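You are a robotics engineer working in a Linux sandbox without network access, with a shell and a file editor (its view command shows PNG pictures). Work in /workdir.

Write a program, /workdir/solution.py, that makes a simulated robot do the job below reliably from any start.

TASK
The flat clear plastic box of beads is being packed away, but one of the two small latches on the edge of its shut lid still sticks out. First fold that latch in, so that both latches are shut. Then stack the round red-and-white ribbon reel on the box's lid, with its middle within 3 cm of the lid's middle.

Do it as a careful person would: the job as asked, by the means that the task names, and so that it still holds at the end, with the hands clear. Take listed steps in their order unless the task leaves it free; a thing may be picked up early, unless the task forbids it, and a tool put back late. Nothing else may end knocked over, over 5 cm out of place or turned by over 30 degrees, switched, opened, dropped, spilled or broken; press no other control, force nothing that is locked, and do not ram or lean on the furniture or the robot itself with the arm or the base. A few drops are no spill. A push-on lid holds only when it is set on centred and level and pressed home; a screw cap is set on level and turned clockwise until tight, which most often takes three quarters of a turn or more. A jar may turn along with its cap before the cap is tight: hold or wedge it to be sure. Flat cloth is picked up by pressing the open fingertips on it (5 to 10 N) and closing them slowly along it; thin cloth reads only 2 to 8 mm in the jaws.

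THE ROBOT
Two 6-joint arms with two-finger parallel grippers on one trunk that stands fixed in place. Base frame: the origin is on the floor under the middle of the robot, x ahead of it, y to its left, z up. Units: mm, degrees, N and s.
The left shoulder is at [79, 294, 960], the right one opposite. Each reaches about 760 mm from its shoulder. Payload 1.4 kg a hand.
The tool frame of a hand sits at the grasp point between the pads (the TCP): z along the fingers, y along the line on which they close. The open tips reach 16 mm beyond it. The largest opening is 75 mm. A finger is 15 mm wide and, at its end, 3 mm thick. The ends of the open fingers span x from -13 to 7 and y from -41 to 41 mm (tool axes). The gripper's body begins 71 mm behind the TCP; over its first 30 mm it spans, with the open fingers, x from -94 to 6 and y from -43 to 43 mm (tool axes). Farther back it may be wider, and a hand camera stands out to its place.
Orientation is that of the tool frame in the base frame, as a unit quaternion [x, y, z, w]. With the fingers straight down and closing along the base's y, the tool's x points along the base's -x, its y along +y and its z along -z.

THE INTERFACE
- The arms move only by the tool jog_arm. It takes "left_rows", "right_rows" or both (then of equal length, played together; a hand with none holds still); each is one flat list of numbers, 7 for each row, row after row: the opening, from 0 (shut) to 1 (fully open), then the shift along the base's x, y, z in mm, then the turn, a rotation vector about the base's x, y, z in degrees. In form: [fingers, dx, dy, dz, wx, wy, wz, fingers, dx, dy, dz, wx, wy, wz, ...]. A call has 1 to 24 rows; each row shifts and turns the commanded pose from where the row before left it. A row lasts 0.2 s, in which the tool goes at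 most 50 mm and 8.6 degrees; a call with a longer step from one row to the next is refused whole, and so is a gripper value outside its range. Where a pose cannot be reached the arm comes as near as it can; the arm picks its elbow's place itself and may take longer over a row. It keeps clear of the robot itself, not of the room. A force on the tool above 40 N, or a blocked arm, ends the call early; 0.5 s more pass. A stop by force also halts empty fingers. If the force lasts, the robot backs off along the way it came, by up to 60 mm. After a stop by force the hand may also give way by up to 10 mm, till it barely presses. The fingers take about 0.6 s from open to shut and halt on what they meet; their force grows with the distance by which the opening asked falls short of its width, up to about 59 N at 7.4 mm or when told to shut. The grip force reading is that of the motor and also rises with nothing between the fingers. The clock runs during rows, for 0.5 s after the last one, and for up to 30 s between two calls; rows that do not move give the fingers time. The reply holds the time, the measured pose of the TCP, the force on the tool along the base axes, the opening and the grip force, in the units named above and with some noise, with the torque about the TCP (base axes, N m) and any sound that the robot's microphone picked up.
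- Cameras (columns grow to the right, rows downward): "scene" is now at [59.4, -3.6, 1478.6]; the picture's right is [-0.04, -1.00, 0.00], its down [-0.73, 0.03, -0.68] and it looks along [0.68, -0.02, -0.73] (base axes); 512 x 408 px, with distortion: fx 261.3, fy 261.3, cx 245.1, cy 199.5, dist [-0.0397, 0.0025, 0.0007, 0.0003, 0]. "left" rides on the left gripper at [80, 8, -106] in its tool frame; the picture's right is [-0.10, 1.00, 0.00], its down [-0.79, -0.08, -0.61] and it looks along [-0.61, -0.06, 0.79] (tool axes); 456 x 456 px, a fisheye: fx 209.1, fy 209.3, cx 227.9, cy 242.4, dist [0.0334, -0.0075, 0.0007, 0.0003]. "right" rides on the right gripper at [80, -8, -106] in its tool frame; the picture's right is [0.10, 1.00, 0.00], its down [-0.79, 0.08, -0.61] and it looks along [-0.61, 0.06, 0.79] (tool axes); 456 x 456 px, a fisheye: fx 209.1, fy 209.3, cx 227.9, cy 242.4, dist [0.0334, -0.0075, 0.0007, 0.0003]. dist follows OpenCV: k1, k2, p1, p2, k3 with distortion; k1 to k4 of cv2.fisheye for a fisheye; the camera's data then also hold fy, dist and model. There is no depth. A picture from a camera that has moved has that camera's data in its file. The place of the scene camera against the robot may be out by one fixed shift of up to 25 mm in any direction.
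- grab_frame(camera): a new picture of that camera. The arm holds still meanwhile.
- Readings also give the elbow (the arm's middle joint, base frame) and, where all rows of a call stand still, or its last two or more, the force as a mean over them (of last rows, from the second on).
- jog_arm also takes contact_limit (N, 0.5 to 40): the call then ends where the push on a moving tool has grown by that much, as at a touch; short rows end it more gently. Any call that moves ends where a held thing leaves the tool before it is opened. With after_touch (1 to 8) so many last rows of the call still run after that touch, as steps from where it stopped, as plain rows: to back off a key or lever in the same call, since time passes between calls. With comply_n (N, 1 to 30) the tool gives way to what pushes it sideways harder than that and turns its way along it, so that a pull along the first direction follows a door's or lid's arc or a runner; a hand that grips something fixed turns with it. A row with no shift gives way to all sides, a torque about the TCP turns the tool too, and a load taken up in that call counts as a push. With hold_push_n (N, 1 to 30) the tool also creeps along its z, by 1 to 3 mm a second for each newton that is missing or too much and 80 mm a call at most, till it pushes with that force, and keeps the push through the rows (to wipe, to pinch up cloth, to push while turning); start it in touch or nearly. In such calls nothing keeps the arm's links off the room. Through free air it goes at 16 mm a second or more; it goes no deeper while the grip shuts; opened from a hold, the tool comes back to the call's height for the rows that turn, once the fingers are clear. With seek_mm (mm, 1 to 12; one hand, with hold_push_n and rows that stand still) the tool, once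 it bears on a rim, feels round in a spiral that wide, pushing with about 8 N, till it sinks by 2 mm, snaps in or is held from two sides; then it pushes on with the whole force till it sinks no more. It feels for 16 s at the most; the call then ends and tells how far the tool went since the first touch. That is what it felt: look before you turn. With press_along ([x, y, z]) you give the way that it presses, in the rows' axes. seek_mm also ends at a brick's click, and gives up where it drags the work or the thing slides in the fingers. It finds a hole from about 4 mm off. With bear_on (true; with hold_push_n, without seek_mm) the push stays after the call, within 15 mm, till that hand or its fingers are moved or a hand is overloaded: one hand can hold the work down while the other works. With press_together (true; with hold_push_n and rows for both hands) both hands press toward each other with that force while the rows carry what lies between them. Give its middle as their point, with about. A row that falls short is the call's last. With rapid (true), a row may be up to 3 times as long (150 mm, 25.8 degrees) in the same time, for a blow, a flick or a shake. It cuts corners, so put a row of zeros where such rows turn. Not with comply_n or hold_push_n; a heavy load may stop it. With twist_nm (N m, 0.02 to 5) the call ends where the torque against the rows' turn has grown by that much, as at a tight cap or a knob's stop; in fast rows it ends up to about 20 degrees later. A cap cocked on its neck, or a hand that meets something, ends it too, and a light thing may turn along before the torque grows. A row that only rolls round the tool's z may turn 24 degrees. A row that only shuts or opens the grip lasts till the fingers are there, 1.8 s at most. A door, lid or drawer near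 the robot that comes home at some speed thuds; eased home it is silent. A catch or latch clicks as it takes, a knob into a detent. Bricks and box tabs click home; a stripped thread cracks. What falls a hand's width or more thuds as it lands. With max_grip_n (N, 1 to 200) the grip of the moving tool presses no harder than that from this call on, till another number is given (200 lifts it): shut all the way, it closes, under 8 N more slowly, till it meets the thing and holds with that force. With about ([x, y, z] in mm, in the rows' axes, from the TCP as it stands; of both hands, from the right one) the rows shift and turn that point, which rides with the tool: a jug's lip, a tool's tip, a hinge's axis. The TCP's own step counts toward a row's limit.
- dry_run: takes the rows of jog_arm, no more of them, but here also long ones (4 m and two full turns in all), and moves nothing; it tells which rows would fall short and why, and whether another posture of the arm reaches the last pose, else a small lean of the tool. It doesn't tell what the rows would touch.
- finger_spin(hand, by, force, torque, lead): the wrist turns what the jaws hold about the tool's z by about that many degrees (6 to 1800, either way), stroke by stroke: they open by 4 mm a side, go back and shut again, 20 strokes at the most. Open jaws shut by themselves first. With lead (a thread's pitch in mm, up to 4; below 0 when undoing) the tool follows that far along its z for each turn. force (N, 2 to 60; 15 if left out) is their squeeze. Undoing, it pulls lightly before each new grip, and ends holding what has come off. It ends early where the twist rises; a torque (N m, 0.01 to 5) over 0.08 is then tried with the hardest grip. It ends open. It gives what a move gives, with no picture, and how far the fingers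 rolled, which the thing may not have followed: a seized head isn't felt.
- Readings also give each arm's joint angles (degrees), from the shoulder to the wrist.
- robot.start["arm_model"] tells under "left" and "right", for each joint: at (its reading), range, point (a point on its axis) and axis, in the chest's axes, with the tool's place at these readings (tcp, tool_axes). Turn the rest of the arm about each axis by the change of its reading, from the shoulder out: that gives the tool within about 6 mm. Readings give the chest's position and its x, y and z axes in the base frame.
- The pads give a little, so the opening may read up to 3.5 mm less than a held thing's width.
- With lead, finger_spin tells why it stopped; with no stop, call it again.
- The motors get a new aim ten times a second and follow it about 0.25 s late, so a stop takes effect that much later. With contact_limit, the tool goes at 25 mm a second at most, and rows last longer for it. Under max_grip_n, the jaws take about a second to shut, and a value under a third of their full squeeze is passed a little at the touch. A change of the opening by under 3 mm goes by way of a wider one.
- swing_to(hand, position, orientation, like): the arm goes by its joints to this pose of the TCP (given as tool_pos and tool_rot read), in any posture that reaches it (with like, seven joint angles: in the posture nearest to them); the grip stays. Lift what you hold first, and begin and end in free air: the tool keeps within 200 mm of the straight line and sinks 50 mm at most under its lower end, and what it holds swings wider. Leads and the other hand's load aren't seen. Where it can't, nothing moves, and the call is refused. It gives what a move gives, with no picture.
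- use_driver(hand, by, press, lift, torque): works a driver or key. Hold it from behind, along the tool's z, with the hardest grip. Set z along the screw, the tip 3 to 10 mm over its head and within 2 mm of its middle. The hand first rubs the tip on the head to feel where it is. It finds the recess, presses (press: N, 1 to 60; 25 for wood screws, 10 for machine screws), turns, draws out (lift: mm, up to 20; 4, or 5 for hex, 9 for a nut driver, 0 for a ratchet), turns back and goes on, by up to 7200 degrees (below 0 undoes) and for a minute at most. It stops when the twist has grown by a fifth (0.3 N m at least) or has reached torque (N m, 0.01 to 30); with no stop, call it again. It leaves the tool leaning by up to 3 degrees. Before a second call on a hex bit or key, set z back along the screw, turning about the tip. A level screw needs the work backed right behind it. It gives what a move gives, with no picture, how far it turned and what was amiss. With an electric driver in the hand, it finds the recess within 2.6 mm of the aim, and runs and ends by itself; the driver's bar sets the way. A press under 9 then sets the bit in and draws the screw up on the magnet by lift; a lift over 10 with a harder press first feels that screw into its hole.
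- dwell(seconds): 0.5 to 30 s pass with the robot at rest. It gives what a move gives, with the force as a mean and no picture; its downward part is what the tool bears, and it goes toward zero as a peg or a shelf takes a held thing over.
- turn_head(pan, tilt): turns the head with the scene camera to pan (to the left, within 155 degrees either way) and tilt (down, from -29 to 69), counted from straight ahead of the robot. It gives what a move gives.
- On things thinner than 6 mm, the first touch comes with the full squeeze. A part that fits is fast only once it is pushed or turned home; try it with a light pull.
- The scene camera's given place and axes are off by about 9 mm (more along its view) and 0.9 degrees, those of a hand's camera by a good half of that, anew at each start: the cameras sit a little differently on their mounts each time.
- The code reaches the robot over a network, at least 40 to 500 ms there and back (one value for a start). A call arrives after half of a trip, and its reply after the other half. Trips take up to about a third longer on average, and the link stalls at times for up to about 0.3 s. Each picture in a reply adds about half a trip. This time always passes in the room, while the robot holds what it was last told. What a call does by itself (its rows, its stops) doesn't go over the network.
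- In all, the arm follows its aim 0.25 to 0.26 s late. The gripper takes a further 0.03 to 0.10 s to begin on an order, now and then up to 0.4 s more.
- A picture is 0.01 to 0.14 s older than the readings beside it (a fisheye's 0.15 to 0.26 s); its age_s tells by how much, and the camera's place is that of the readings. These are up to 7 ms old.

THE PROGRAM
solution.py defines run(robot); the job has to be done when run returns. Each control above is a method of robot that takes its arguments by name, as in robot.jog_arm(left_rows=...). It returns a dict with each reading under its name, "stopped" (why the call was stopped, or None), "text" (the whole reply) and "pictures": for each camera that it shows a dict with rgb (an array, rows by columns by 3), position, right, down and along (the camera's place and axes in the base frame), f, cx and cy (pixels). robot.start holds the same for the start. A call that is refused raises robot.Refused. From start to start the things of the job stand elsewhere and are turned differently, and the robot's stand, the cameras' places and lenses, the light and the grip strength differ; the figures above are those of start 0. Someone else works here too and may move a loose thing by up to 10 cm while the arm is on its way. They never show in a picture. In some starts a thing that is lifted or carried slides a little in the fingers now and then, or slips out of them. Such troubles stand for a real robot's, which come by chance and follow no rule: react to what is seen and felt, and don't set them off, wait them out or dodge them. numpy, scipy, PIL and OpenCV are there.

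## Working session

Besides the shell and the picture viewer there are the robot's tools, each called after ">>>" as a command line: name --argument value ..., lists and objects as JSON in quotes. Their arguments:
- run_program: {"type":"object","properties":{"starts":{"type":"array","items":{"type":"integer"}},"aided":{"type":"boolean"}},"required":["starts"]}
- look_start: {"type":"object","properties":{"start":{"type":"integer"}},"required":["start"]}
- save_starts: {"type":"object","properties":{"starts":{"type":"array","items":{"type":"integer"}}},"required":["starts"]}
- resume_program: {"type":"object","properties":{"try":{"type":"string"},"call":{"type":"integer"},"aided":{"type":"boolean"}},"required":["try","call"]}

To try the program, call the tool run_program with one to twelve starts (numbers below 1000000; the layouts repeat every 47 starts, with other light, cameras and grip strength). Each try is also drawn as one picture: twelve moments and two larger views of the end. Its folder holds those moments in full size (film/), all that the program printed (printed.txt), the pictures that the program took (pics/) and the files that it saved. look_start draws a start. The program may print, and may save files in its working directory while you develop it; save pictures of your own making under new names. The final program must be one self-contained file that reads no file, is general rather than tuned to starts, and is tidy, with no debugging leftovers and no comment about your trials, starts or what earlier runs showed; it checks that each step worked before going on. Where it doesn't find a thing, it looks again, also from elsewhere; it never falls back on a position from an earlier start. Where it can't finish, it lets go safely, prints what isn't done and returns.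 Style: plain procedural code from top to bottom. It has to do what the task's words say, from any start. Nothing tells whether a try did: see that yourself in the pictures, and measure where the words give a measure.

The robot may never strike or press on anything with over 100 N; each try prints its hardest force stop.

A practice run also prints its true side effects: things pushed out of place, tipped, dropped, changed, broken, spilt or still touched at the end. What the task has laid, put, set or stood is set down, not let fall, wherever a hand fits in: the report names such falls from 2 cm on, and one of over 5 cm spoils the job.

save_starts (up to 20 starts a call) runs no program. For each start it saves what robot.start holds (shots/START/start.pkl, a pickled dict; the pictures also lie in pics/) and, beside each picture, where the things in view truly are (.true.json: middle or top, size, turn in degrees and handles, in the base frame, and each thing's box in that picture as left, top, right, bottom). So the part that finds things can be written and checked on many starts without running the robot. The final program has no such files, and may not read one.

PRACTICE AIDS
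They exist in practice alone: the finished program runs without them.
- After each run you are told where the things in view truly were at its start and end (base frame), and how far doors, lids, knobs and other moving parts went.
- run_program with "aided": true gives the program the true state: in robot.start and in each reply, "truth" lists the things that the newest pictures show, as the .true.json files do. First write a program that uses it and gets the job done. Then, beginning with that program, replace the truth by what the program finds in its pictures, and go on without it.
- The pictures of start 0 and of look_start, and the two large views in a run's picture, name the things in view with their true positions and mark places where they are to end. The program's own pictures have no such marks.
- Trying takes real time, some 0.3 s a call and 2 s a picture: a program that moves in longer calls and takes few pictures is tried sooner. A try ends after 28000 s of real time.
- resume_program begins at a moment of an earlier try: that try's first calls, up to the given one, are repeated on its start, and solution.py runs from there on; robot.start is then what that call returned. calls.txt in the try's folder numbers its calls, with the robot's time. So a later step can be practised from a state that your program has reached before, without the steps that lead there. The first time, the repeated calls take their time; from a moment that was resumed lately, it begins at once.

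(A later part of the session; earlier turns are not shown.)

```bash
cd /workdir; mkdir -p dev; cat > dev/summ.py <<'E'
import json,pickle,glob,os,sys
for s in sorted(int(x) for x in os.listdir('shots')):
    d=pickle.load(open(f'shots/{s}/start.pkl','rb'))
    T={}
    for c in ['scene','left','right']:
        for t in json.load(open(f'shots/{s}/pics/000_{c}.true.json'))['things']:
            T.setdefault(t['name'],t)
    print(s,'chest',d['chest position'],'head',d['head pan, tilt'],'L',d['left_tool_pos'],'R',d['right_tool_pos'], d['pictures']['scene']['position'], d['pictures']['scene']['f'], d['pictures']['left']['f'],d['pictures']['scene']['rgb'].shape,d['pictures']['left']['rgb'].shape)
    for n,t in T.items():
        print('    ',n,{k:v for k,v in t.items() if k not in('name','box','moves','shut_open')})
E
python3 dev/summ.py
```

```text
0 chest [-0.2, 0.2, 959.9] head [-2.0, 47.0] L [341.0, 199.7, 964.2] R [369.3, -139.4, 927.8] [  59.4   -3.6 1478.6] 261.3 209.1 (408, 512, 3) (456, 456, 3)
     ribbon reel {'centre': [664.0, -164.0, 758.0], 'size': [72.0, 72.0, 16.0], 'yaw': 21.0, 'tilt': 0, 'foot_top_z': [750.0, 766.0]}
     bead box {'centre': [540.0, 129.0, 760.0], 'size': [184.0, 131.0, 21.0], 'yaw': 146.0, 'tilt': 0, 'foot_top_z': [750.0, 771.0]}
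     right bead box latch {'centre': [461.0, 102.0, 767.0], 'handles': [[460.0, 101.0, 765.0]], 'axis': [-0.83, 0.56, 0.0], 'pivot': [462.0, 104.0, 772.0], 'now': -0.0}
     bead box lid {'centre': [540.0, 129.0, 772.0], 'handles': [[504.0, 77.0, 770.0]], 'axis': [-0.83, 0.56, 0.0], 'pivot': [579.0, 186.0, 769.0], 'now': -0.0}
1 chest [0.1, -0.1, 960.0] head [13.8, 58.3] L [292.0, 160.1, 1001.7] R [262.2, -74.7, 977.1] [  39.8   21.1 1459.4] 253.6 209.1 (408, 512, 3) (456, 456, 3)
     ribbon reel {'centre': [726.0, 4.0, 758.0], 'size': [72.0, 72.0, 16.0], 'yaw': -137.0, 'tilt': 0, 'foot_top_z': [750.0, 766.0]}
     bead box {'centre': [543.0, 149.0, 760.0], 'size': [184.0, 131.0, 21.0], 'yaw': 131.0, 'tilt': 0, 'foot_top_z': [750.0, 771.0]}
     bead box lid {'centre': [544.0, 150.0, 772.0], 'handles': [[496.0, 108.0, 770.0]], 'axis': [-0.65, 0.76, 0.0], 'pivot': [596.0, 195.0, 769.0], 'now': -0.0}
2 chest [-0.1, -0.1, 960.0] head [5.8, 67.1] L [391.2, 242.4, 926.8] R [317.3, -98.7, 975.2] [  26.3    7.4 1446.9] 256.2 209.1 (408, 512, 3) (456, 456, 3)
     left bead box latch {'centre': [406.0, 121.0, 772.0], 'handles': [[404.0, 122.0, 773.0]], 'axis': [0.49, 0.87, 0.0], 'pivot': [411.0, 119.0, 772.0], 'now': 70.0}
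     ribbon reel {'centre': [480.0, -111.0, 758.0], 'size': [72.0, 72.0, 16.0], 'yaw': 126.0, 'tilt': 0, 'foot_top_z': [750.0, 766.0]}
     bead box {'centre': [492.0, 131.0, 760.0], 'size': [184.0, 131.0, 21.0], 'yaw': 61.0, 'tilt': 0, 'foot_top_z': [750.0, 771.0]}
     right bead box latch {'centre': [459.0, 208.0, 767.0], 'handles': [[457.0, 208.0, 765.0]], 'axis': [0.49, 0.87, 0.0], 'pivot': [460.0, 207.0, 772.0], 'now': -0.0}
     bead box lid {'centre': [492.0, 131.0, 772.0], 'handles': [[437.0, 162.0, 770.0]], 'axis': [0.49, 0.87, 0.0], 'pivot': [552.0, 97.0, 769.0], 'now': -0.0}
     elastic cord hank {'centre': [418.0, 84.0, 755.0], 'size': [30.0, 24.0, 7.0], 'yaw': 85.0, 'tilt': 0, 'foot_top_z': [752.0, 758.0]}
     index card {'centre': [730.0, 350.0, 751.0], 'size': [127.0, 76.0, 2.0], 'yaw': -85.0, 'tilt': 0, 'foot_top_z': [750.0, 752.0]}
3 chest [-0.1, 0.1, 959.9] head [-21.4, 58.7] L [320.8, 88.2, 928.5] R [300.6, -255.9, 927.3] [  35.7  -32.  1458.8] 261.0 209.1 (408, 512, 3) (456, 456, 3)
     ribbon reel {'centre': [571.0, -242.0, 758.0], 'size': [72.0, 72.0, 16.0], 'yaw': 171.0, 'tilt': 0, 'foot_top_z': [750.0, 766.0]}
     bead box {'centre': [442.0, -53.0, 760.0], 'size': [184.0, 131.0, 21.0], 'yaw': -160.0, 'tilt': 0, 'foot_top_z': [750.0, 771.0]}
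     bead box lid {'centre': [442.0, -52.0, 772.0], 'handles': [[463.0, -111.0, 770.0]], 'axis': [-0.94, -0.34, 0.0], 'pivot': [418.0, 13.0, 769.0], 'now': -0.0}
     tailor's chalk {'centre': [661.0, -418.0, 753.0], 'size': [52.0, 46.0, 7.0], 'yaw': -70.0, 'tilt': 0, 'foot_top_z': [750.0, 757.0]}
4 chest [0.0, -0.1, 959.9] head [28.3, 50.7] L [317.1, 234.2, 982.8] R [272.1, -28.7, 927.6] [  42.3   47.6 1471.9] 245.2 209.1 (408, 512, 3) (456, 456, 3)
     ribbon reel {'centre': [632.0, -12.0, 758.0], 'size': [72.0, 72.0, 16.0], 'yaw': 71.0, 'tilt': 0, 'foot_top_z': [750.0, 766.0]}
     bead box {'centre': [660.0, 164.0, 760.0], 'size': [184.0, 131.0, 21.0], 'yaw': 52.0, 'tilt': 0, 'foot_top_z': [750.0, 771.0]}
     bead box lid {'centre': [661.0, 164.0, 772.0], 'handles': [[611.0, 203.0, 770.0]], 'axis': [0.62, 0.78, 0.0], 'pivot': [714.0, 121.0, 769.0], 'now': -0.0}
5 chest [-0.1, -0.1, 960.0] head [0.4, 62.5] L [287.5, 271.1, 991.1] R [271.5, -28.3, 949.0] [3.5100e+01 6.0000e-01 1.4531e+03] 226.0 209.1 (408, 512, 3) (456, 456, 3)
     ribbon reel {'centre': [665.0, -15.0, 758.0], 'size': [72.0, 72.0, 16.0], 'yaw': -140.0, 'tilt': 0, 'foot_top_z': [750.0, 766.0]}
     bead box {'centre': [547.0, 236.0, 760.0], 'size': [184.0, 131.0, 21.0], 'yaw': 96.0, 'tilt': 0, 'foot_top_z': [750.0, 771.0]}
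     bead box lid {'centre': [548.0, 236.0, 772.0], 'handles': [[485.0, 229.0, 770.0]], 'axis': [-0.11, 0.99, 0.0], 'pivot': [616.0, 244.0, 769.0], 'now': -0.0}
6 chest [-0.1, 0.1, 960.1] head [-6.2, 68.7] L [336.3, 205.6, 927.6] R [309.7, -127.7, 1003.4] [  23.3   -7.5 1445. ] 233.7 209.1 (408, 512, 3) (456, 456, 3)
     ribbon reel {'centre': [397.0, -139.0, 758.0], 'size': [72.0, 72.0, 16.0], 'yaw': 158.0, 'tilt': 0, 'foot_top_z': [750.0, 766.0]}
     bead box {'centre': [489.0, 117.0, 760.0], 'size': [184.0, 131.0, 21.0], 'yaw': -140.0, 'tilt': 0, 'foot_top_z': [750.0, 771.0]}
     bead box lid {'centre': [488.0, 117.0, 772.0], 'handles': [[529.0, 69.0, 770.0]], 'axis': [-0.77, -0.64, 0.0], 'pivot': [444.0, 170.0, 769.0], 'now': -0.0}
     index card {'centre': [680.0, 350.0, 751.0], 'size': [127.0, 76.0, 2.0], 'yaw': -85.0, 'tilt': 0, 'foot_top_z': [750.0, 752.0]}
7 chest [0.0, -0.1, 959.9] head [-10.9, 51.6] L [305.5, 136.6, 1014.8] R [305.9, -132.7, 963.4] [  51.2  -18.7 1470.3] 288.2 209.1 (408, 512, 3) (456, 456, 3)
     ribbon reel {'centre': [497.0, -203.0, 758.0], 'size': [72.0, 72.0, 16.0], 'yaw': 40.0, 'tilt': 0, 'foot_top_z': [750.0, 766.0]}
     bead box {'centre': [559.0, 148.0, 760.0], 'size': [184.0, 131.0, 21.0], 'yaw': 159.0, 'tilt': 0, 'foot_top_z': [750.0, 771.0]}
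     bead box lid {'centre': [559.0, 149.0, 772.0], 'handles': [[537.0, 90.0, 770.0]], 'axis': [-0.93, 0.36, 0.0], 'pivot': [584.0, 213.0, 769.0], 'now': -0.0}
     elastic cord hank {'centre': [616.0, 82.0, 755.0], 'size': [30.0, 24.0, 7.0], 'yaw': -177.0, 'tilt': 0, 'foot_top_z': [752.0, 758.0]}
8 chest [-0.0, -0.1, 960.0] head [-6.3, 60.2] L [323.4, 276.9, 984.0] R [271.3, -31.2, 992.4] [  38.7   -9.4 1456.6] 227.4 209.1 (408, 512, 3) (456, 456, 3)
     ribbon reel {'centre': [673.0, -75.0, 758.0], 'size': [72.0, 72.0, 16.0], 'yaw': -105.0, 'tilt': 0, 'foot_top_z': [750.0, 766.0]}
     bead box {'centre': [572.0, 190.0, 760.0], 'size': [184.0, 131.0, 21.0], 'yaw': -108.0, 'tilt': 0, 'foot_top_z': [750.0, 771.0]}
     bead box lid {'centre': [572.0, 190.0, 772.0], 'handles': [[632.0, 171.0, 770.0]], 'axis': [-0.3, -0.95, 0.0], 'pivot': [506.0, 211.0, 769.0], 'now': -0.0}
9 chest [-0.1, -0.2, 960.0] head [19.0, 51.5] L [327.0, 226.6, 927.6] R [320.6, -96.2, 968.2] [  47.7   32.2 1470.5] 253.4 209.1 (408, 512, 3) (456, 456, 3)
     ribbon reel {'centre': [591.0, -95.0, 758.0], 'size': [72.0, 72.0, 16.0], 'yaw': -147.0, 'tilt': 0, 'foot_top_z': [750.0, 766.0]}
     bead box {'centre': [662.0, 130.0, 760.0], 'size': [184.0, 131.0, 21.0], 'yaw': -38.0, 'tilt': 0, 'foot_top_z': [750.0, 771.0]}
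     bead box lid {'centre': [661.0, 129.0, 772.0], 'handles': [[700.0, 179.0, 770.0]], 'axis': [0.79, -0.62, 0.0], 'pivot': [619.0, 75.0, 769.0], 'now': -0.0}
10 chest [0.1, -0.1, 960.1] head [-3.1, 47.6] L [275.9, 189.8, 1023.3] R [271.3, -33.0, 966.7] [  58.4   -5.7 1477.4] 261.2 209.1 (408, 512, 3) (456, 456, 3)
     ribbon reel {'centre': [599.0, -42.0, 758.0], 'size': [72.0, 72.0, 16.0], 'yaw': -124.0, 'tilt': 0, 'foot_top_z': [750.0, 766.0]}
     bead box {'centre': [687.0, 148.0, 760.0], 'size': [184.0, 131.0, 21.0], 'yaw': 18.0, 'tilt': 0, 'foot_top_z': [750.0, 771.0]}
11 chest [-0.1, -0.1, 960.1] head [-8.0, 56.8] L [359.5, 164.1, 954.1] R [302.7, -134.6, 993.5] [  44.1  -12.7 1461.9] 268.4 209.1 (408, 512, 3) (456, 456, 3)
     ribbon reel {'centre': [479.0, -106.0, 758.0], 'size': [72.0, 72.0, 16.0], 'yaw': -179.0, 'tilt': 0, 'foot_top_z': [750.0, 766.0]}
     bead box {'centre': [667.0, 161.0, 760.0], 'size': [184.0, 131.0, 21.0], 'yaw': 144.0, 'tilt': 0, 'foot_top_z': [750.0, 771.0]}
     bead box lid {'centre': [667.0, 161.0, 772.0], 'handles': [[630.0, 110.0, 770.0]], 'axis': [-0.81, 0.58, 0.0], 'pivot': [707.0, 217.0, 769.0], 'now': -0.0}
     index card {'centre': [680.0, 350.0, 751.0], 'size': [127.0, 76.0, 2.0], 'yaw': -85.0, 'tilt': 0, 'foot_top_z': [750.0, 752.0]}
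12 chest [0.0, 0.1, 960.1] head [-1.9, 57.8] L [268.6, 452.9, 1002.0] R [366.0, -146.0, 927.8] [  43.2   -2.9 1460.2] 283.0 209.1 (408, 512, 3) (456, 456, 3)
     left bead box latch {'centre': [434.0, 76.0, 772.0], 'handles': [[432.0, 78.0, 773.0]], 'axis': [0.81, 0.59, 0.0], 'pivot': [437.0, 72.0, 772.0], 'now': 70.0}
     ribbon reel {'centre': [507.0, -287.0, 758.0], 'size': [72.0, 72.0, 16.0], 'yaw': 47.0, 'tilt': 0, 'foot_top_z': [750.0, 766.0]}
     bead box {'centre': [515.0, 50.0, 760.0], 'size': [184.0, 131.0, 21.0], 'yaw': 36.0, 'tilt': 0, 'foot_top_z': [750.0, 771.0]}
     elastic cord hank {'centre': [428.0, 38.0, 755.0], 'size': [30.0, 24.0, 7.0], 'yaw': 61.0, 'tilt': 0, 'foot_top_z': [752.0, 758.0]}
     bead box lid {'centre': [516.0, 49.0, 772.0], 'handles': [[478.0, 100.0, 770.0]], 'axis': [0.81, 0.59, 0.0], 'pivot': [557.0, -6.0, 769.0], 'now': -0.0}
13 chest [-0.0, -0.1, 960.1] head [12.2, 50.4] L [329.9, 220.8, 984.7] R [256.9, -88.7, 993.9] [  52.4   21.3 1472.5] 266.3 209.1 (408, 512, 3) (456, 456, 3)
     ribbon reel {'centre': [552.0, -130.0, 758.0], 'size': [72.0, 72.0, 16.0], 'yaw': 94.0, 'tilt': 0, 'foot_top_z': [750.0, 766.0]}
     bead box {'centre': [740.0, 101.0, 760.0], 'size': [184.0, 131.0, 21.0], 'yaw': 27.0, 'tilt': 0, 'foot_top_z': [750.0, 771.0]}
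14 chest [-0.2, 0.1, 960.0] head [-7.1, 61.8] L [285.7, 423.1, 969.3] R [363.2, -284.5, 927.4] [  35.9  -10.3 1454.3] 280.9 209.1 (408, 512, 3) (456, 456, 3)
     ribbon reel {'centre': [625.0, -308.0, 758.0], 'size': [72.0, 72.0, 16.0], 'yaw': -42.0, 'tilt': 0, 'foot_top_z': [750.0, 766.0]}
     bead box {'centre': [616.0, -25.0, 760.0], 'size': [184.0, 131.0, 21.0], 'yaw': -158.0, 'tilt': 0, 'foot_top_z': [750.0, 771.0]}
     bead box lid {'centre': [616.0, -24.0, 772.0], 'handles': [[640.0, -83.0, 770.0]], 'axis': [-0.93, -0.38, 0.0], 'pivot': [590.0, 40.0, 769.0], 'now': -0.0}
     tailor's chalk {'centre': [761.0, -418.0, 753.0], 'size': [52.0, 46.0, 7.0], 'yaw': -70.0, 'tilt': 0, 'foot_top_z': [750.0, 757.0]}
15 chest [-0.1, 0.0, 960.0] head [4.2, 52.5] L [273.3, 575.3, 932.6] R [322.7, -80.3, 928.0] [  51.4    7.1 1468.9] 232.5 209.1 (408, 512, 3) (456, 456, 3)
     ribbon reel {'centre': [492.0, -142.0, 758.0], 'size': [72.0, 72.0, 16.0], 'yaw': -143.0, 'tilt': 0, 'foot_top_z': [750.0, 766.0]}
     bead box {'centre': [583.0, 127.0, 760.0], 'size': [184.0, 131.0, 21.0], 'yaw': -3.0, 'tilt': 0, 'foot_top_z': [750.0, 771.0]}
     bead box lid {'centre': [583.0, 126.0, 772.0], 'handles': [[586.0, 189.0, 770.0]], 'axis': [1.0, -0.05, 0.0], 'pivot': [580.0, 57.0, 769.0], 'now': -0.0}
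     winder crank {'centre': [603.0, 795.0, 802.0], 'handles': [[584.0, 795.0, 823.0]], 'axis': [0.0, 0.0, 1.0], 'pivot': [628.0, 795.0, 790.0], 'now': 0.0}
16 chest [0.1, 0.0, 960.1] head [17.3, 46.1] L [392.9, 260.7, 927.1] R [328.6, -56.2, 927.6] [  55.8   31.8 1480.3] 241.8 209.1 (408, 512, 3) (456, 456, 3)
     ribbon reel {'centre': [491.0, -138.0, 758.0], 'size': [72.0, 72.0, 16.0], 'yaw': -2.0, 'tilt': 0, 'foot_top_z': [750.0, 766.0]}
     bead box {'centre': [686.0, 254.0, 760.0], 'size': [184.0, 131.0, 21.0], 'yaw': -173.0, 'tilt': 0, 'foot_top_z': [750.0, 771.0]}
     bead box lid {'centre': [686.0, 255.0, 772.0], 'handles': [[693.0, 192.0, 770.0]], 'axis': [-0.99, -0.11, 0.0], 'pivot': [678.0, 323.0, 769.0], 'now': -0.0}
     index card {'centre': [730.0, 400.0, 751.0], 'size': [127.0, 76.0, 2.0], 'yaw': -85.0, 'tilt': 0, 'foot_top_z': [750.0, 752.0]}
17 chest [-0.1, 0.1, 959.9] head [17.0, 61.2] L [386.5, 242.2, 927.6] R [267.2, -60.9, 1001.1] [  33.9   24.5 1455.1] 228.4 209.1 (408, 512, 3) (456, 456, 3)
     left bead box latch {'centre': [487.0, 71.0, 772.0], 'handles': [[484.0, 71.0, 773.0]], 'axis': [0.21, 0.98, 0.0], 'pivot': [492.0, 69.0, 772.0], 'now': 70.0}
     ribbon reel {'centre': [500.0, -94.0, 758.0], 'size': [72.0, 72.0, 16.0], 'yaw': -91.0, 'tilt': 0, 'foot_top_z': [750.0, 766.0]}
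     bead box {'centre': [565.0, 105.0, 760.0], 'size': [184.0, 131.0, 21.0], 'yaw': 78.0, 'tilt': 0, 'foot_top_z': [750.0, 771.0]}
     right bead box latch {'centre': [511.0, 169.0, 767.0], 'handles': [[510.0, 169.0, 765.0]], 'axis': [0.21, 0.98, 0.0], 'pivot': [513.0, 168.0, 772.0], 'now': -0.0}
     bead box lid {'centre': [566.0, 105.0, 772.0], 'handles': [[504.0, 118.0, 770.0]], 'axis': [0.21, 0.98, 0.0], 'pivot': [633.0, 91.0, 769.0], 'now': -0.0}
     elastic cord hank {'centre': [509.0, 38.0, 755.0], 'size': [30.0, 24.0, 7.0], 'yaw': 103.0, 'tilt': 0, 'foot_top_z': [752.0, 758.0]}
     index card {'centre': [780.0, 350.0, 751.0], 'size': [127.0, 76.0, 2.0], 'yaw': -85.0, 'tilt': 0, 'foot_top_z': [750.0, 752.0]}
18 chest [0.1, -0.2, 959.9] head [-16.4, 61.2] L [311.6, 120.6, 981.6] R [294.4, -157.4, 998.9] [  34.1  -23.5 1455.1] 292.8 209.1 (408, 512, 3) (456, 456, 3)
     ribbon reel {'centre': [588.0, -163.0, 758.0], 'size': [72.0, 72.0, 16.0], 'yaw': -10.0, 'tilt': 0, 'foot_top_z': [750.0, 766.0]}
     bead box {'centre': [590.0, 79.0, 760.0], 'size': [184.0, 131.0, 21.0], 'yaw': 93.0, 'tilt': 0, 'foot_top_z': [750.0, 771.0]}
     bead box lid {'centre': [591.0, 79.0, 772.0], 'handles': [[528.0, 75.0, 770.0]], 'axis': [-0.06, 1.0, 0.0], 'pivot': [660.0, 83.0, 769.0], 'now': -0.0}
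19 chest [-0.1, -0.0, 960.0] head [11.3, 49.0] L [324.8, 226.9, 972.0] R [307.8, -126.0, 987.8] [  54.7   20.  1474.9] 278.7 209.1 (408, 512, 3) (456, 456, 3)
     ribbon reel {'centre': [562.0, -102.0, 758.0], 'size': [72.0, 72.0, 16.0], 'yaw': 44.0, 'tilt': 0, 'foot_top_z': [750.0, 766.0]}
     bead box {'centre': [530.0, 53.0, 760.0], 'size': [184.0, 131.0, 21.0], 'yaw': 15.0, 'tilt': 0, 'foot_top_z': [750.0, 771.0]}
     elastic cord hank {'centre': [445.0, 73.0, 755.0], 'size': [30.0, 24.0, 7.0], 'yaw': 40.0, 'tilt': 0, 'foot_top_z': [752.0, 758.0]}
     bead box lid {'centre': [531.0, 53.0, 772.0], 'handles': [[514.0, 114.0, 770.0]], 'axis': [0.96, 0.27, 0.0], 'pivot': [549.0, -13.0, 769.0], 'now': -0.0}
20 chest [-0.1, -0.1, 959.9] head [-13.0, 38.1] L [313.7, 117.8, 957.7] R [302.8, -137.7, 1014.6] [  66.9  -26.2 1495.8] 255.1 209.1 (408, 512, 3) (456, 456, 3)
     ribbon reel {'centre': [696.0, -204.0, 758.0], 'size': [72.0, 72.0, 16.0], 'yaw': -99.0, 'tilt': 0, 'foot_top_z': [750.0, 766.0]}
     bead box {'centre': [728.0, -2.0, 760.0], 'size': [184.0, 131.0, 21.0], 'yaw': 93.0, 'tilt': 0, 'foot_top_z': [750.0, 771.0]}
21 chest [0.0, 0.0, 960.2] head [-6.7, 60.6] L [292.9, 161.7, 992.6] R [371.2, -131.9, 927.8] [  38.    -9.9 1456. ] 226.5 209.1 (408, 512, 3) (456, 456, 3)
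     ribbon reel {'centre': [702.0, -118.0, 758.0], 'size': [72.0, 72.0, 16.0], 'yaw': 11.0, 'tilt': 0, 'foot_top_z': [750.0, 766.0]}
     bead box {'centre': [608.0, 185.0, 760.0], 'size': [184.0, 131.0, 21.0], 'yaw': 165.0, 'tilt': 0, 'foot_top_z': [750.0, 771.0]}
     bead box lid {'centre': [609.0, 186.0, 772.0], 'handles': [[592.0, 125.0, 770.0]], 'axis': [-0.97, 0.26, 0.0], 'pivot': [626.0, 252.0, 769.0], 'now': -0.0}
     tailor's chalk {'centre': [711.0, -318.0, 753.0], 'size': [52.0, 46.0, 7.0], 'yaw': -70.0, 'tilt': 0, 'foot_top_z': [750.0, 757.0]}
22 chest [0.0, 0.0, 960.0] head [12.7, 64.3] L [280.8, 182.4, 1021.6] R [324.5, -77.9, 957.8] [  30.    17.1 1450.7] 280.6 209.1 (408, 512, 3) (456, 456, 3)
     left bead box latch {'centre': [390.0, 96.0, 772.0], 'handles': [[387.0, 97.0, 773.0]], 'axis': [0.35, 0.94, 0.0], 'pivot': [395.0, 94.0, 772.0], 'now': 70.0}
     ribbon reel {'centre': [595.0, -166.0, 758.0], 'size': [72.0, 72.0, 16.0], 'yaw': 166.0, 'tilt': 0, 'foot_top_z': [750.0, 766.0]}
     bead box {'centre': [473.0, 119.0, 760.0], 'size': [184.0, 131.0, 21.0], 'yaw': 70.0, 'tilt': 0, 'foot_top_z': [750.0, 771.0]}
     elastic cord hank {'centre': [407.0, 61.0, 755.0], 'size': [30.0, 24.0, 7.0], 'yaw': 94.0, 'tilt': 0, 'foot_top_z': [752.0, 758.0]}
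     bead box lid {'centre': [473.0, 119.0, 772.0], 'handles': [[414.0, 141.0, 770.0]], 'axis': [0.35, 0.94, 0.0], 'pivot': [538.0, 95.0, 769.0], 'now': -0.0}
23 chest [0.1, -0.1, 959.9] head [10.4, 66.1] L [303.8, 250.7, 1014.9] R [272.5, -24.1, 927.6] [  27.3   13.5 1448.3] 231.9 209.1 (408, 512, 3) (456, 456, 3)
     ribbon reel {'centre': [532.0, -129.0, 758.0], 'size': [72.0, 72.0, 16.0], 'yaw': -117.0, 'tilt': 0, 'foot_top_z': [750.0, 766.0]}
     bead box {'centre': [517.0, 177.0, 760.0], 'size': [184.0, 131.0, 21.0], 'yaw': -34.0, 'tilt': 0, 'foot_top_z': [750.0, 771.0]}
     bead box lid {'centre': [517.0, 176.0, 772.0], 'handles': [[553.0, 229.0, 770.0]], 'axis': [0.83, -0.56, 0.0], 'pivot': [478.0, 120.0, 769.0], 'now': -0.0}
24 chest [0.1, -0.2, 960.0] head [-8.4, 44.4] L [299.1, 150.3, 974.3] R [316.4, -109.9, 962.0] [  61.5  -15.9 1483.4] 286.1 209.1 (408, 512, 3) (456, 456, 3)
     left bead box latch {'centre': [486.0, 98.0, 772.0], 'handles': [[484.0, 99.0, 773.0]], 'axis': [0.25, 0.97, 0.0], 'pivot': [492.0, 97.0, 772.0], 'now': 70.0}
     ribbon reel {'centre': [693.0, -94.0, 758.0], 'size': [72.0, 72.0, 16.0], 'yaw': 139.0, 'tilt': 0, 'foot_top_z': [750.0, 766.0]}
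     bead box {'centre': [567.0, 130.0, 760.0], 'size': [184.0, 131.0, 21.0], 'yaw': 75.0, 'tilt': 0, 'foot_top_z': [750.0, 771.0]}
     elastic cord hank {'centre': [507.0, 65.0, 755.0], 'size': [30.0, 24.0, 7.0], 'yaw': 100.0, 'tilt': 0, 'foot_top_z': [752.0, 758.0]}
     bead box lid {'centre': [567.0, 129.0, 772.0], 'handles': [[506.0, 145.0, 770.0]], 'axis': [0.25, 0.97, 0.0], 'pivot': [634.0, 112.0, 769.0], 'now': -0.0}
25 chest [0.0, -0.0, 960.1] head [13.5, 45.4] L [295.3, 157.4, 977.8] R [381.6, -168.9, 927.8] [  58.5   25.1 1481.5] 229.8 209.1 (408, 512, 3) (456, 456, 3)
     ribbon reel {'centre': [704.0, -291.0, 758.0], 'size': [72.0, 72.0, 16.0], 'yaw': 67.0, 'tilt': 0, 'foot_top_z': [750.0, 766.0]}
     bead box {'centre': [569.0, 167.0, 760.0], 'size': [184.0, 131.0, 21.0], 'yaw': -132.0, 'tilt': 0, 'foot_top_z': [750.0, 771.0]}
     bead box lid {'centre': [568.0, 168.0, 772.0], 'handles': [[615.0, 125.0, 770.0]], 'axis': [-0.67, -0.74, 0.0], 'pivot': [518.0, 214.0, 769.0], 'now': -0.0}
26 chest [-0.1, 0.1, 960.2] head [4.5, 57.8] L [331.4, 214.7, 997.0] R [322.8, -81.1, 954.2] [  42.9    7.  1460.1] 241.0 209.1 (408, 512, 3) (456, 456, 3)
     ribbon reel {'centre': [672.0, -68.0, 758.0], 'size': [72.0, 72.0, 16.0], 'yaw': -131.0, 'tilt': 0, 'foot_top_z': [750.0, 766.0]}
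     bead box {'centre': [587.0, 161.0, 760.0], 'size': [184.0, 131.0, 21.0], 'yaw': 151.0, 'tilt': 0, 'foot_top_z': [750.0, 771.0]}
     bead box lid {'centre': [587.0, 161.0, 772.0], 'handles': [[556.0, 106.0, 770.0]], 'axis': [-0.87, 0.49, 0.0], 'pivot': [620.0, 221.0, 769.0], 'now': -0.0}
27 chest [0.1, -0.2, 959.8] head [-16.4, 50.2] L [324.2, 69.4, 928.7] R [286.6, -170.8, 990.2] [  50.9  -28.5 1472.8] 282.2 209.1 (408, 512, 3) (456, 456, 3)
     ribbon reel {'centre': [449.0, -152.0, 758.0], 'size': [72.0, 72.0, 16.0], 'yaw': -2.0, 'tilt': 0, 'foot_top_z': [750.0, 766.0]}
     bead box {'centre': [629.0, -10.0, 760.0], 'size': [184.0, 131.0, 21.0], 'yaw': -175.0, 'tilt': 0, 'foot_top_z': [750.0, 771.0]}
     bead box lid {'centre': [629.0, -9.0, 772.0], 'handles': [[635.0, -72.0, 770.0]], 'axis': [-1.0, -0.1, 0.0], 'pivot': [623.0, 59.0, 769.0], 'now': -0.0}
28 chest [0.1, 0.1, 960.0] head [-2.3, 43.8] L [256.0, 97.2, 1013.3] R [359.1, -164.6, 928.0] [  63.5   -4.5 1484.6] 234.0 209.1 (408, 512, 3) (456, 456, 3)
     ribbon reel {'centre': [537.0, -242.0, 758.0], 'size': [72.0, 72.0, 16.0], 'yaw': 23.0, 'tilt': 0, 'foot_top_z': [750.0, 766.0]}
     bead box {'centre': [609.0, 79.0, 760.0], 'size': [184.0, 131.0, 21.0], 'yaw': 178.0, 'tilt': 0, 'foot_top_z': [750.0, 771.0]}
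     bead box lid {'centre': [609.0, 80.0, 772.0], 'handles': [[607.0, 17.0, 770.0]], 'axis': [-1.0, 0.03, 0.0], 'pivot': [611.0, 149.0, 769.0], 'now': -0.0}
     tailor's chalk {'centre': [661.0, -368.0, 753.0], 'size': [52.0, 46.0, 7.0], 'yaw': -70.0, 'tilt': 0, 'foot_top_z': [750.0, 757.0]}
29 chest [-0.0, 0.0, 960.0] head [-6.7, 63.4] L [333.8, 209.4, 991.5] R [316.9, -104.0, 967.9] [  33.    -9.3 1451.9] 254.3 209.1 (408, 512, 3) (456, 456, 3)
     ribbon reel {'centre': [723.0, -195.0, 758.0], 'size': [72.0, 72.0, 16.0], 'yaw': -12.0, 'tilt': 0, 'foot_top_z': [750.0, 766.0]}
     bead box {'centre': [540.0, 165.0, 760.0], 'size': [184.0, 131.0, 21.0], 'yaw': -132.0, 'tilt': 0, 'foot_top_z': [750.0, 771.0]}
     bead box lid {'centre': [539.0, 166.0, 772.0], 'handles': [[587.0, 123.0, 770.0]], 'axis': [-0.67, -0.75, 0.0], 'pivot': [488.0, 211.0, 769.0], 'now': -0.0}
30 chest [-0.3, 0.1, 959.9] head [9.1, 55.1] L [288.8, 170.7, 1013.3] R [319.3, -98.3, 967.5] [  46.5   14.9 1464.6] 290.3 209.1 (408, 512, 3) (456, 456, 3)
     ribbon reel {'centre': [638.0, -66.0, 758.0], 'size': [72.0, 72.0, 16.0], 'yaw': 100.0, 'tilt': 0, 'foot_top_z': [750.0, 766.0]}
     bead box {'centre': [608.0, 170.0, 760.0], 'size': [184.0, 131.0, 21.0], 'yaw': -148.0, 'tilt': 0, 'foot_top_z': [750.0, 771.0]}
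     bead box lid {'centre': [608.0, 170.0, 772.0], 'handles': [[641.0, 116.0, 770.0]], 'axis': [-0.85, -0.53, 0.0], 'pivot': [572.0, 229.0, 769.0], 'now': -0.0}
31 chest [-0.1, 0.2, 960.1] head [29.5, 57.6] L [347.1, 242.4, 992.3] R [268.6, -39.6, 928.0] [  31.9   44.1 1460.5] 223.7 209.1 (408, 512, 3) (456, 456, 3)
     ribbon reel {'centre': [687.0, -22.0, 758.0], 'size': [72.0, 72.0, 16.0], 'yaw': 57.0, 'tilt': 0, 'foot_top_z': [750.0, 766.0]}
     bead box {'centre': [476.0, 183.0, 760.0], 'size': [184.0, 131.0, 21.0], 'yaw': 122.0, 'tilt': 0, 'foot_top_z': [750.0, 771.0]}
     right bead box latch {'centre': [393.0, 190.0, 767.0], 'handles': [[392.0, 189.0, 765.0]], 'axis': [-0.53, 0.85, 0.0], 'pivot': [395.0, 191.0, 772.0], 'now': -0.0}
     bead box lid {'centre': [476.0, 183.0, 772.0], 'handles': [[423.0, 149.0, 770.0]], 'axis': [-0.53, 0.85, 0.0], 'pivot': [535.0, 220.0, 769.0], 'now': -0.0}
32 chest [0.0, 0.1, 960.1] head [10.0, 48.6] L [290.7, 165.1, 992.8] R [269.0, -55.2, 968.9] [  55.7   17.8 1475.6] 225.1 209.1 (408, 512, 3) (456, 456, 3)
     ribbon reel {'centre': [609.0, -97.0, 758.0], 'size': [72.0, 72.0, 16.0], 'yaw': 76.0, 'tilt': 0, 'foot_top_z': [750.0, 766.0]}
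     bead box {'centre': [620.0, 154.0, 760.0], 'size': [184.0, 131.0, 21.0], 'yaw': -170.0, 'tilt': 0, 'foot_top_z': [750.0, 771.0]}
     bead box lid {'centre': [620.0, 155.0, 772.0], 'handles': [[632.0, 93.0, 770.0]], 'axis': [-0.98, -0.18, 0.0], 'pivot': [608.0, 223.0, 769.0], 'now': -0.0}
33 chest [0.2, -0.1, 959.7] head [5.3, 56.8] L [315.9, 103.8, 971.1] R [343.2, -192.6, 962.3] [  44.4    8.3 1461.7] 245.9 209.1 (408, 512, 3) (456, 456, 3)
     ribbon reel {'centre': [547.0, -218.0, 758.0], 'size': [72.0, 72.0, 16.0], 'yaw': -137.0, 'tilt': 0, 'foot_top_z': [750.0, 766.0]}
     bead box {'centre': [709.0, -33.0, 760.0], 'size': [184.0, 131.0, 21.0], 'yaw': 40.0, 'tilt': 0, 'foot_top_z': [750.0, 771.0]}
     bead box lid {'centre': [710.0, -34.0, 772.0], 'handles': [[669.0, 15.0, 770.0]], 'axis': [0.77, 0.64, 0.0], 'pivot': [754.0, -87.0, 769.0], 'now': -0.0}
34 chest [-0.1, 0.1, 960.0] head [3.6, 53.7] L [354.5, 176.5, 958.8] R [304.7, -134.8, 998.8] [  49.6    6.  1466.8] 281.6 209.1 (408, 512, 3) (456, 456, 3)
     ribbon reel {'centre': [658.0, -268.0, 758.0], 'size': [72.0, 72.0, 16.0], 'yaw': -176.0, 'tilt': 0, 'foot_top_z': [750.0, 766.0]}
     bead box {'centre': [672.0, 117.0, 760.0], 'size': [184.0, 131.0, 21.0], 'yaw': -131.0, 'tilt': 0, 'foot_top_z': [750.0, 771.0]}
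     bead box lid {'centre': [671.0, 118.0, 772.0], 'handles': [[719.0, 76.0, 770.0]], 'axis': [-0.65, -0.76, 0.0], 'pivot': [620.0, 163.0, 769.0], 'now': -0.0}
     index card {'centre': [730.0, 300.0, 751.0], 'size': [127.0, 76.0, 2.0], 'yaw': -85.0, 'tilt': 0, 'foot_top_z': [750.0, 752.0]}
35 chest [-0.1, -0.2, 959.9] head [-4.2, 63.1] L [309.8, 124.3, 964.6] R [318.4, -92.1, 927.5] [  33.8   -5.8 1452.3] 288.3 209.1 (408, 512, 3) (456, 456, 3)
     ribbon reel {'centre': [411.0, -153.0, 758.0], 'size': [72.0, 72.0, 16.0], 'yaw': 96.0, 'tilt': 0, 'foot_top_z': [750.0, 766.0]}
     bead box {'centre': [636.0, 44.0, 760.0], 'size': [184.0, 131.0, 21.0], 'yaw': -35.0, 'tilt': 0, 'foot_top_z': [750.0, 771.0]}
     bead box lid {'centre': [636.0, 44.0, 772.0], 'handles': [[672.0, 95.0, 770.0]], 'axis': [0.82, -0.57, 0.0], 'pivot': [597.0, -13.0, 769.0], 'now': -0.0}
```

```bash
cd /workdir; cat > dev/mont.py <<'E'
import sys,cv2,numpy as np
def mont(ims,cols,out,scale=1):
    ims=[cv2.resize(i,None,fx=scale,fy=scale,interpolation=cv2.INTER_CUBIC if scale>1 else cv2.INTER_AREA) if scale!=1 else i for i in ims]
    h=max(i.shape[0] for i in ims);w=max(i.shape[1] for i in ims)
    rows=(len(ims)+cols-1)//cols
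    M=np.zeros((rows*h,cols*w,3),np.uint8)
    for k,i in enumerate(ims):
        if i.ndim==2: i=np.dstack([i]*3)
        M[k//cols*h:k//cols*h+i.shape[0],k%cols*w:k%cols*w+i.shape[1]]=i
    cv2.imwrite(out,M)
if __name__=='__main__':
    out=sys.argv[1];cols=int(sys.argv[2]);sc=float(sys.argv[3])
    mont([cv2.imread(f) for f in sys.argv[4:]],cols,out,sc)
E
python3 dev/mont.py pics/m1.png 3 1 shots/{1,2,3,4,5,6,7,8,9}/pics/000_scene.png; python3 dev/mont.py pics/m2.png 3 1 shots/{10,11,12,13,14,15,16,17,20}/pics/000_scene.png; python3 dev/mont.py pics/m3.png 2 2 shots/{2,17}/pics/000_left.png shots/{22,12}/pics/000_right.png
```

```text
(no output)
```

View /workdir/pics/m1.png

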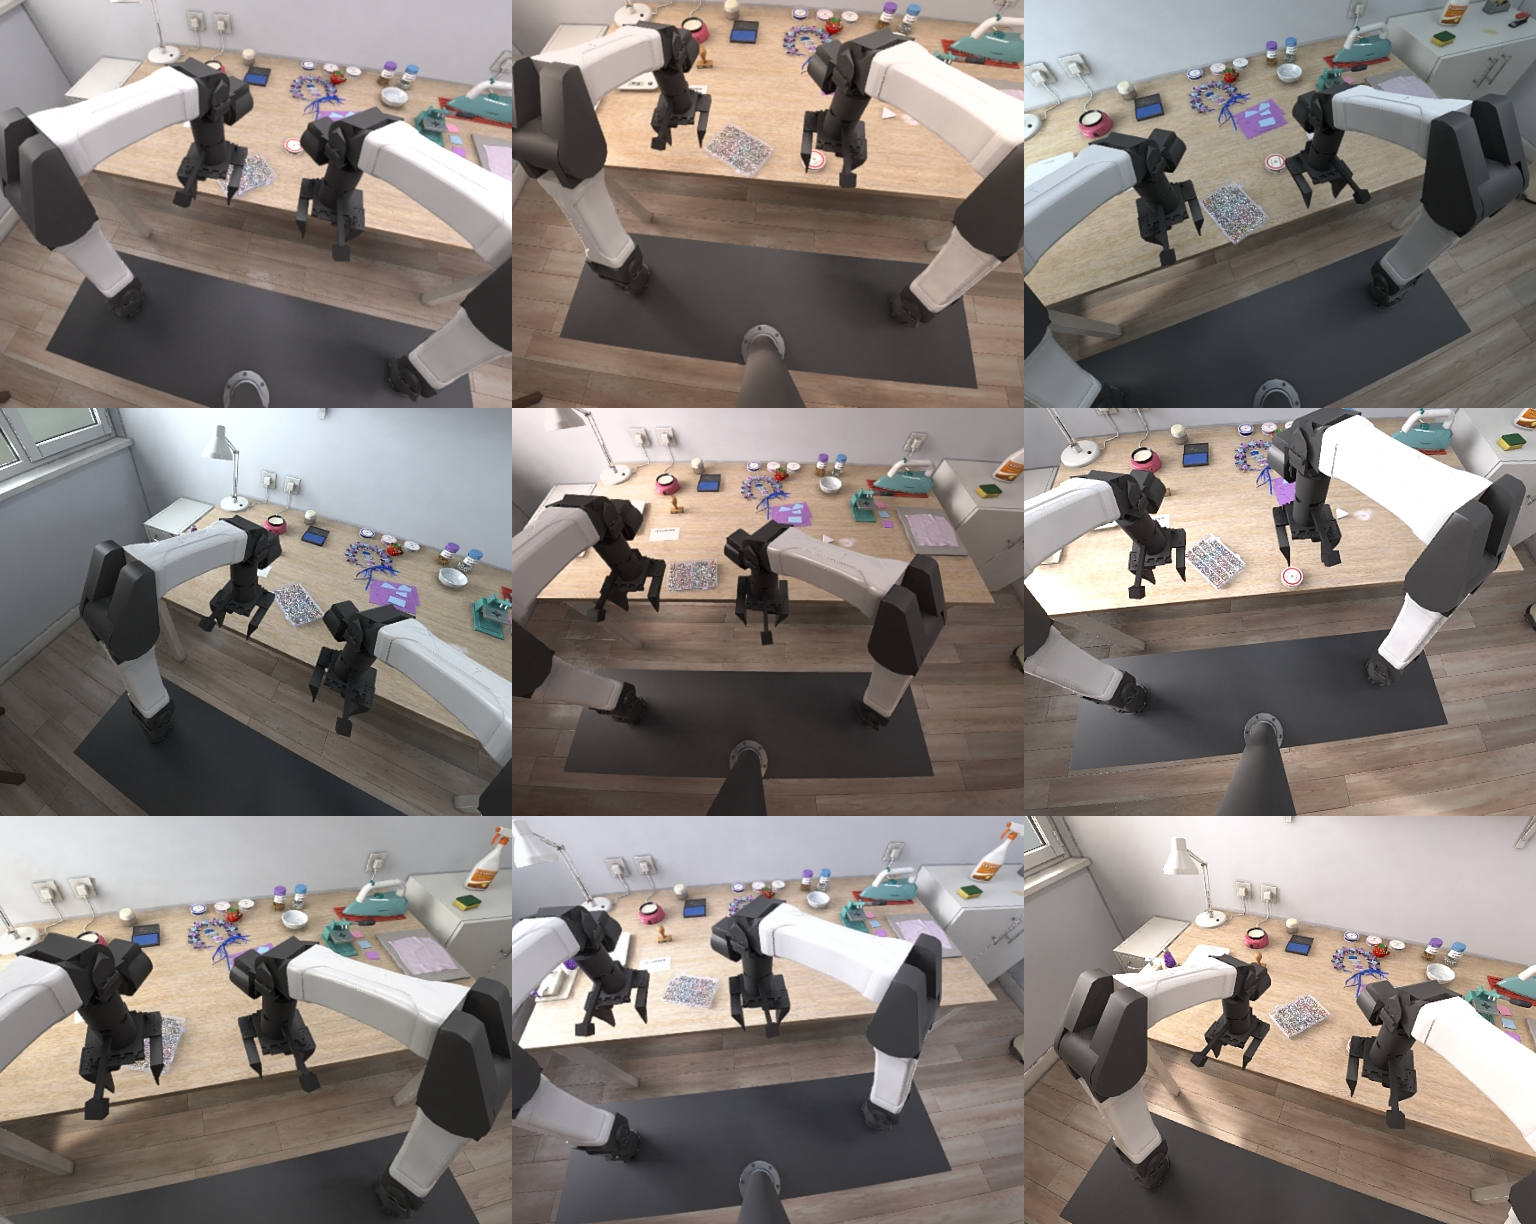

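View /workdir/pics/m3.png

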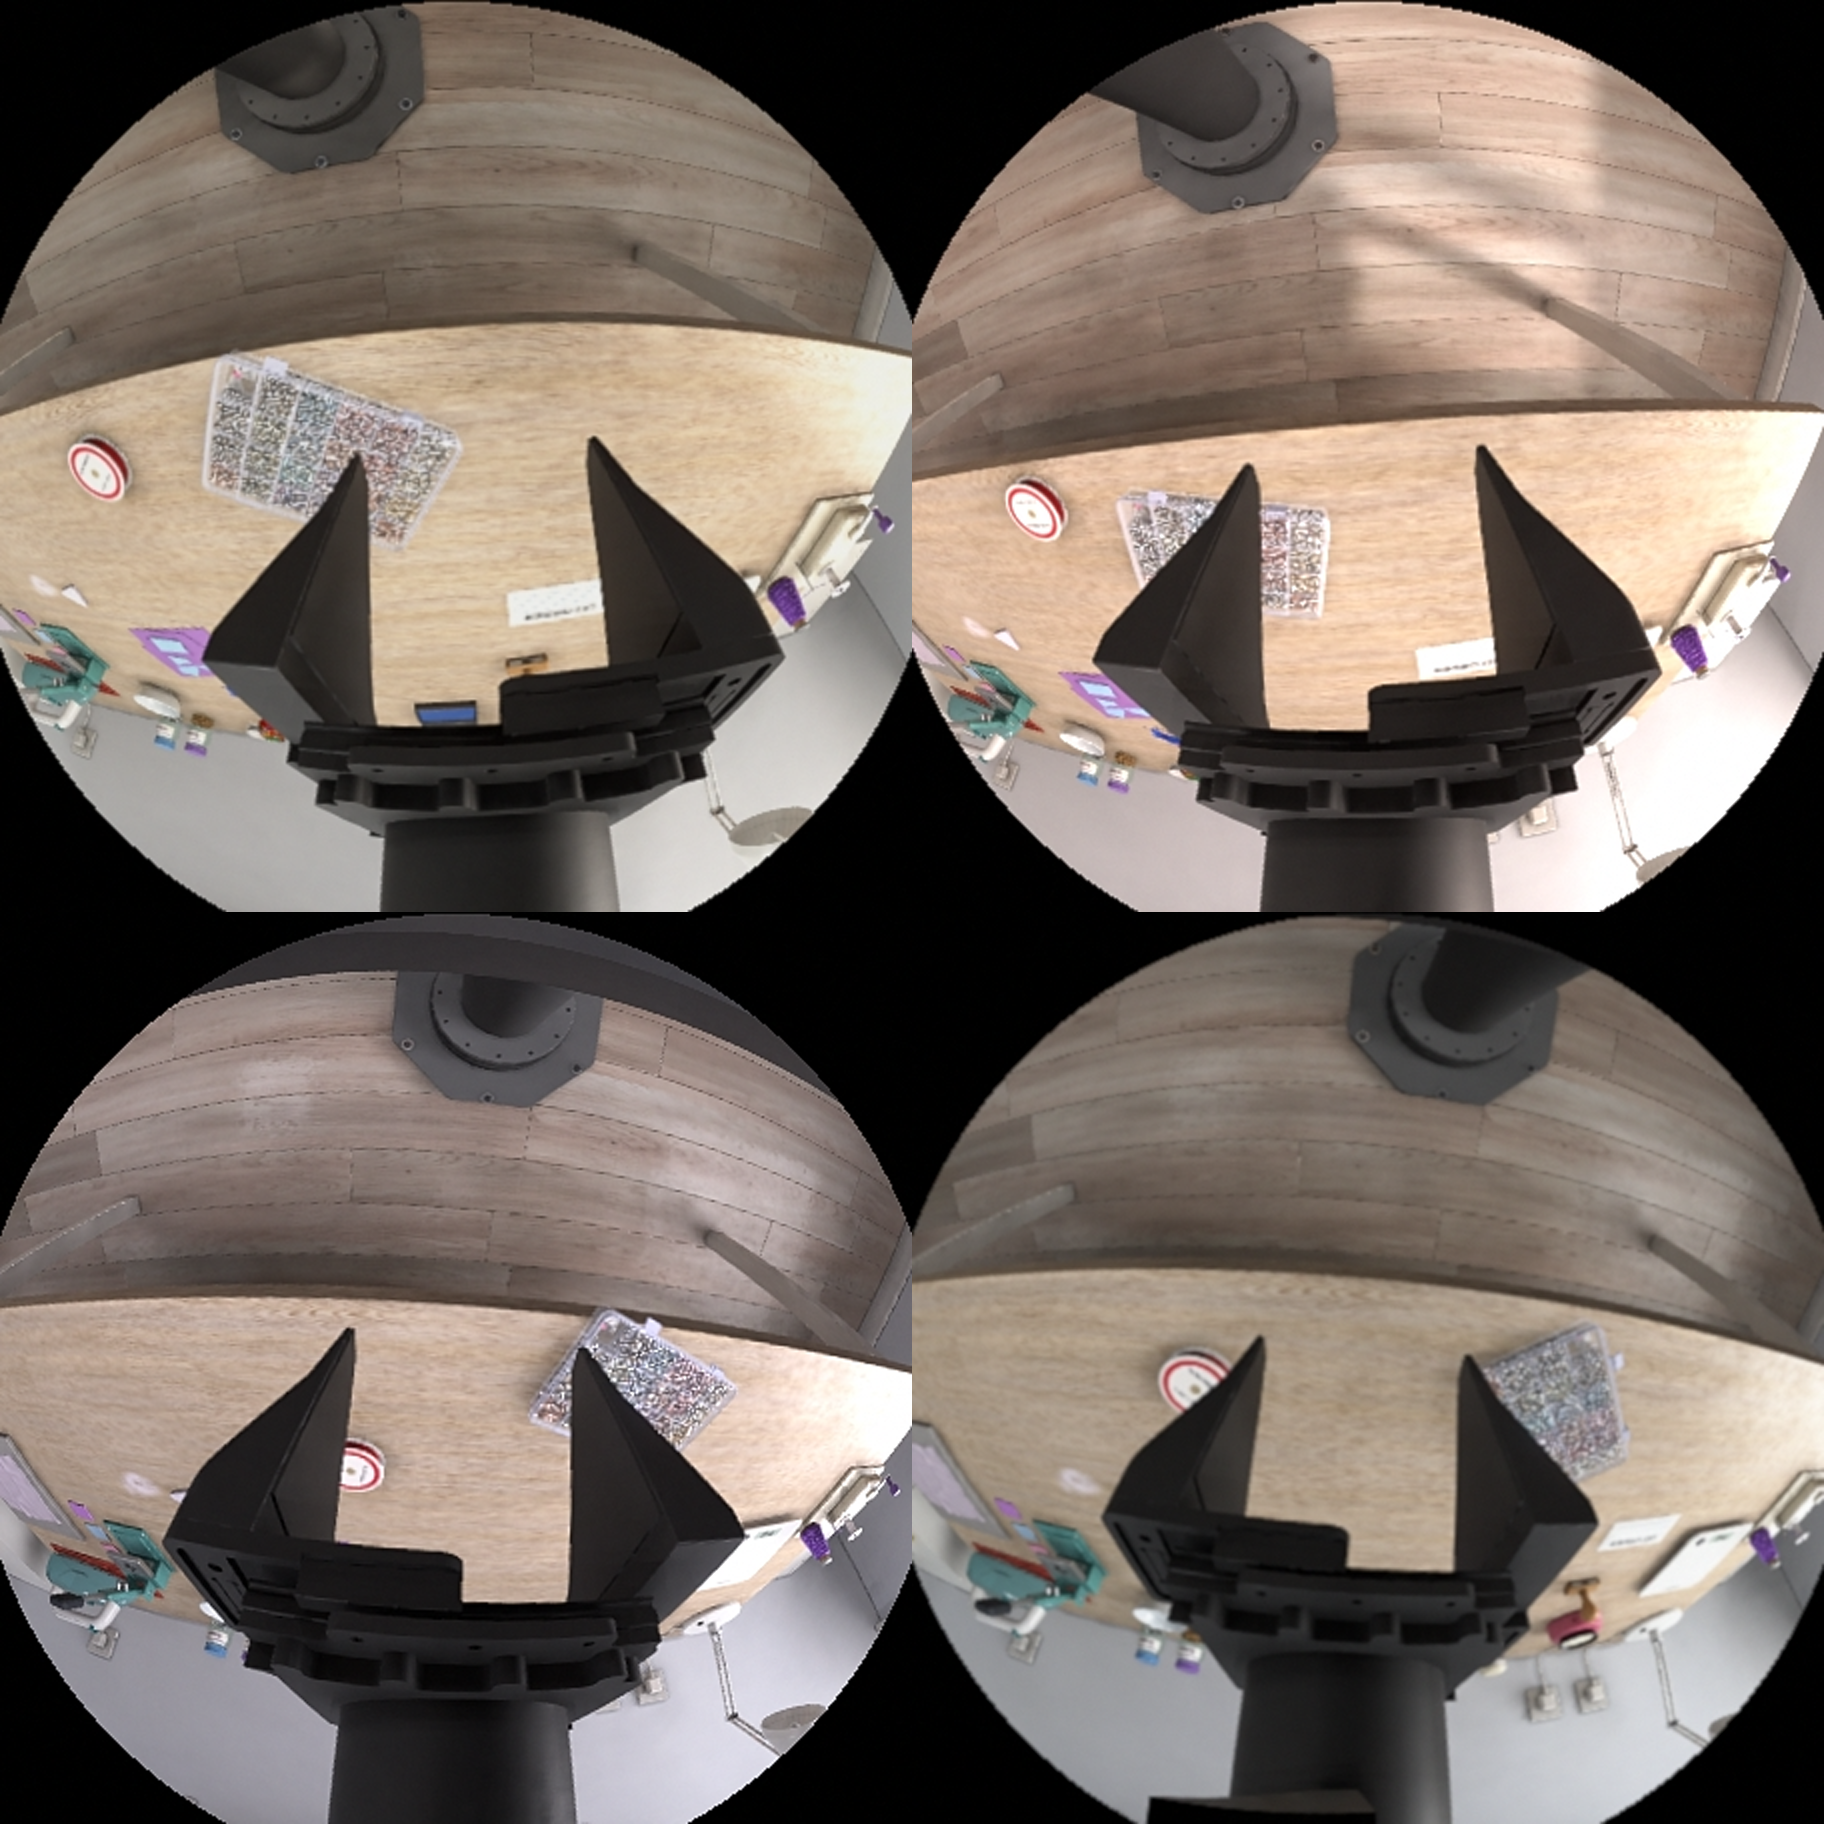

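>>> save_starts --starts '[36,37,38,39,40,41,42,43,44,45,46,47,48,49,67,81]'

```text
shots/36: start.pkl, pics/000_scene.true.json, pics/000_right.true.json, pics/000_left.true.json
shots/37: start.pkl, pics/000_scene.true.json, pics/000_right.true.json, pics/000_left.true.json
shots/38: start.pkl, pics/000_scene.true.json, pics/000_right.true.json, pics/000_left.true.json
shots/39: start.pkl, pics/000_scene.true.json, pics/000_right.true.json, pics/000_left.true.json
shots/40: start.pkl, pics/000_scene.true.json, pics/000_right.true.json, pics/000_left.true.json
shots/41: start.pkl, pics/000_scene.true.json, pics/000_right.true.json, pics/000_left.true.json
shots/42: start.pkl, pics/000_scene.true.json, pics/000_right.true.json, pics/000_left.true.json
shots/43: start.pkl, pics/000_scene.true.json, pics/000_right.true.json, pics/000_left.true.json
shots/44: start.pkl, pics/000_scene.true.json, pics/000_right.true.json, pics/000_left.true.json
shots/45: start.pkl, pics/000_scene.true.json, pics/000_right.true.json, pics/000_left.true.json
shots/46: start.pkl, pics/000_scene.true.json, pics/000_right.true.json, pics/000_left.true.json
shots/47: start.pkl, pics/000_scene.true.json, pics/000_right.true.json, pics/000_left.true.json
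shots/48: start.pkl, pics/000_scene.true.json, pics/000_right.true.json, pics/000_left.true.json
shots/49: start.pkl, pics/000_scene.true.json, pics/000_right.true.json, pics/000_left.true.json
shots/67: start.pkl, pics/000_scene.true.json, pics/000_right.true.json, pics/000_left.true.json
shots/81: start.pkl, pics/000_scene.true.json, pics/000_right.true.json, pics/000_left.true.json
```

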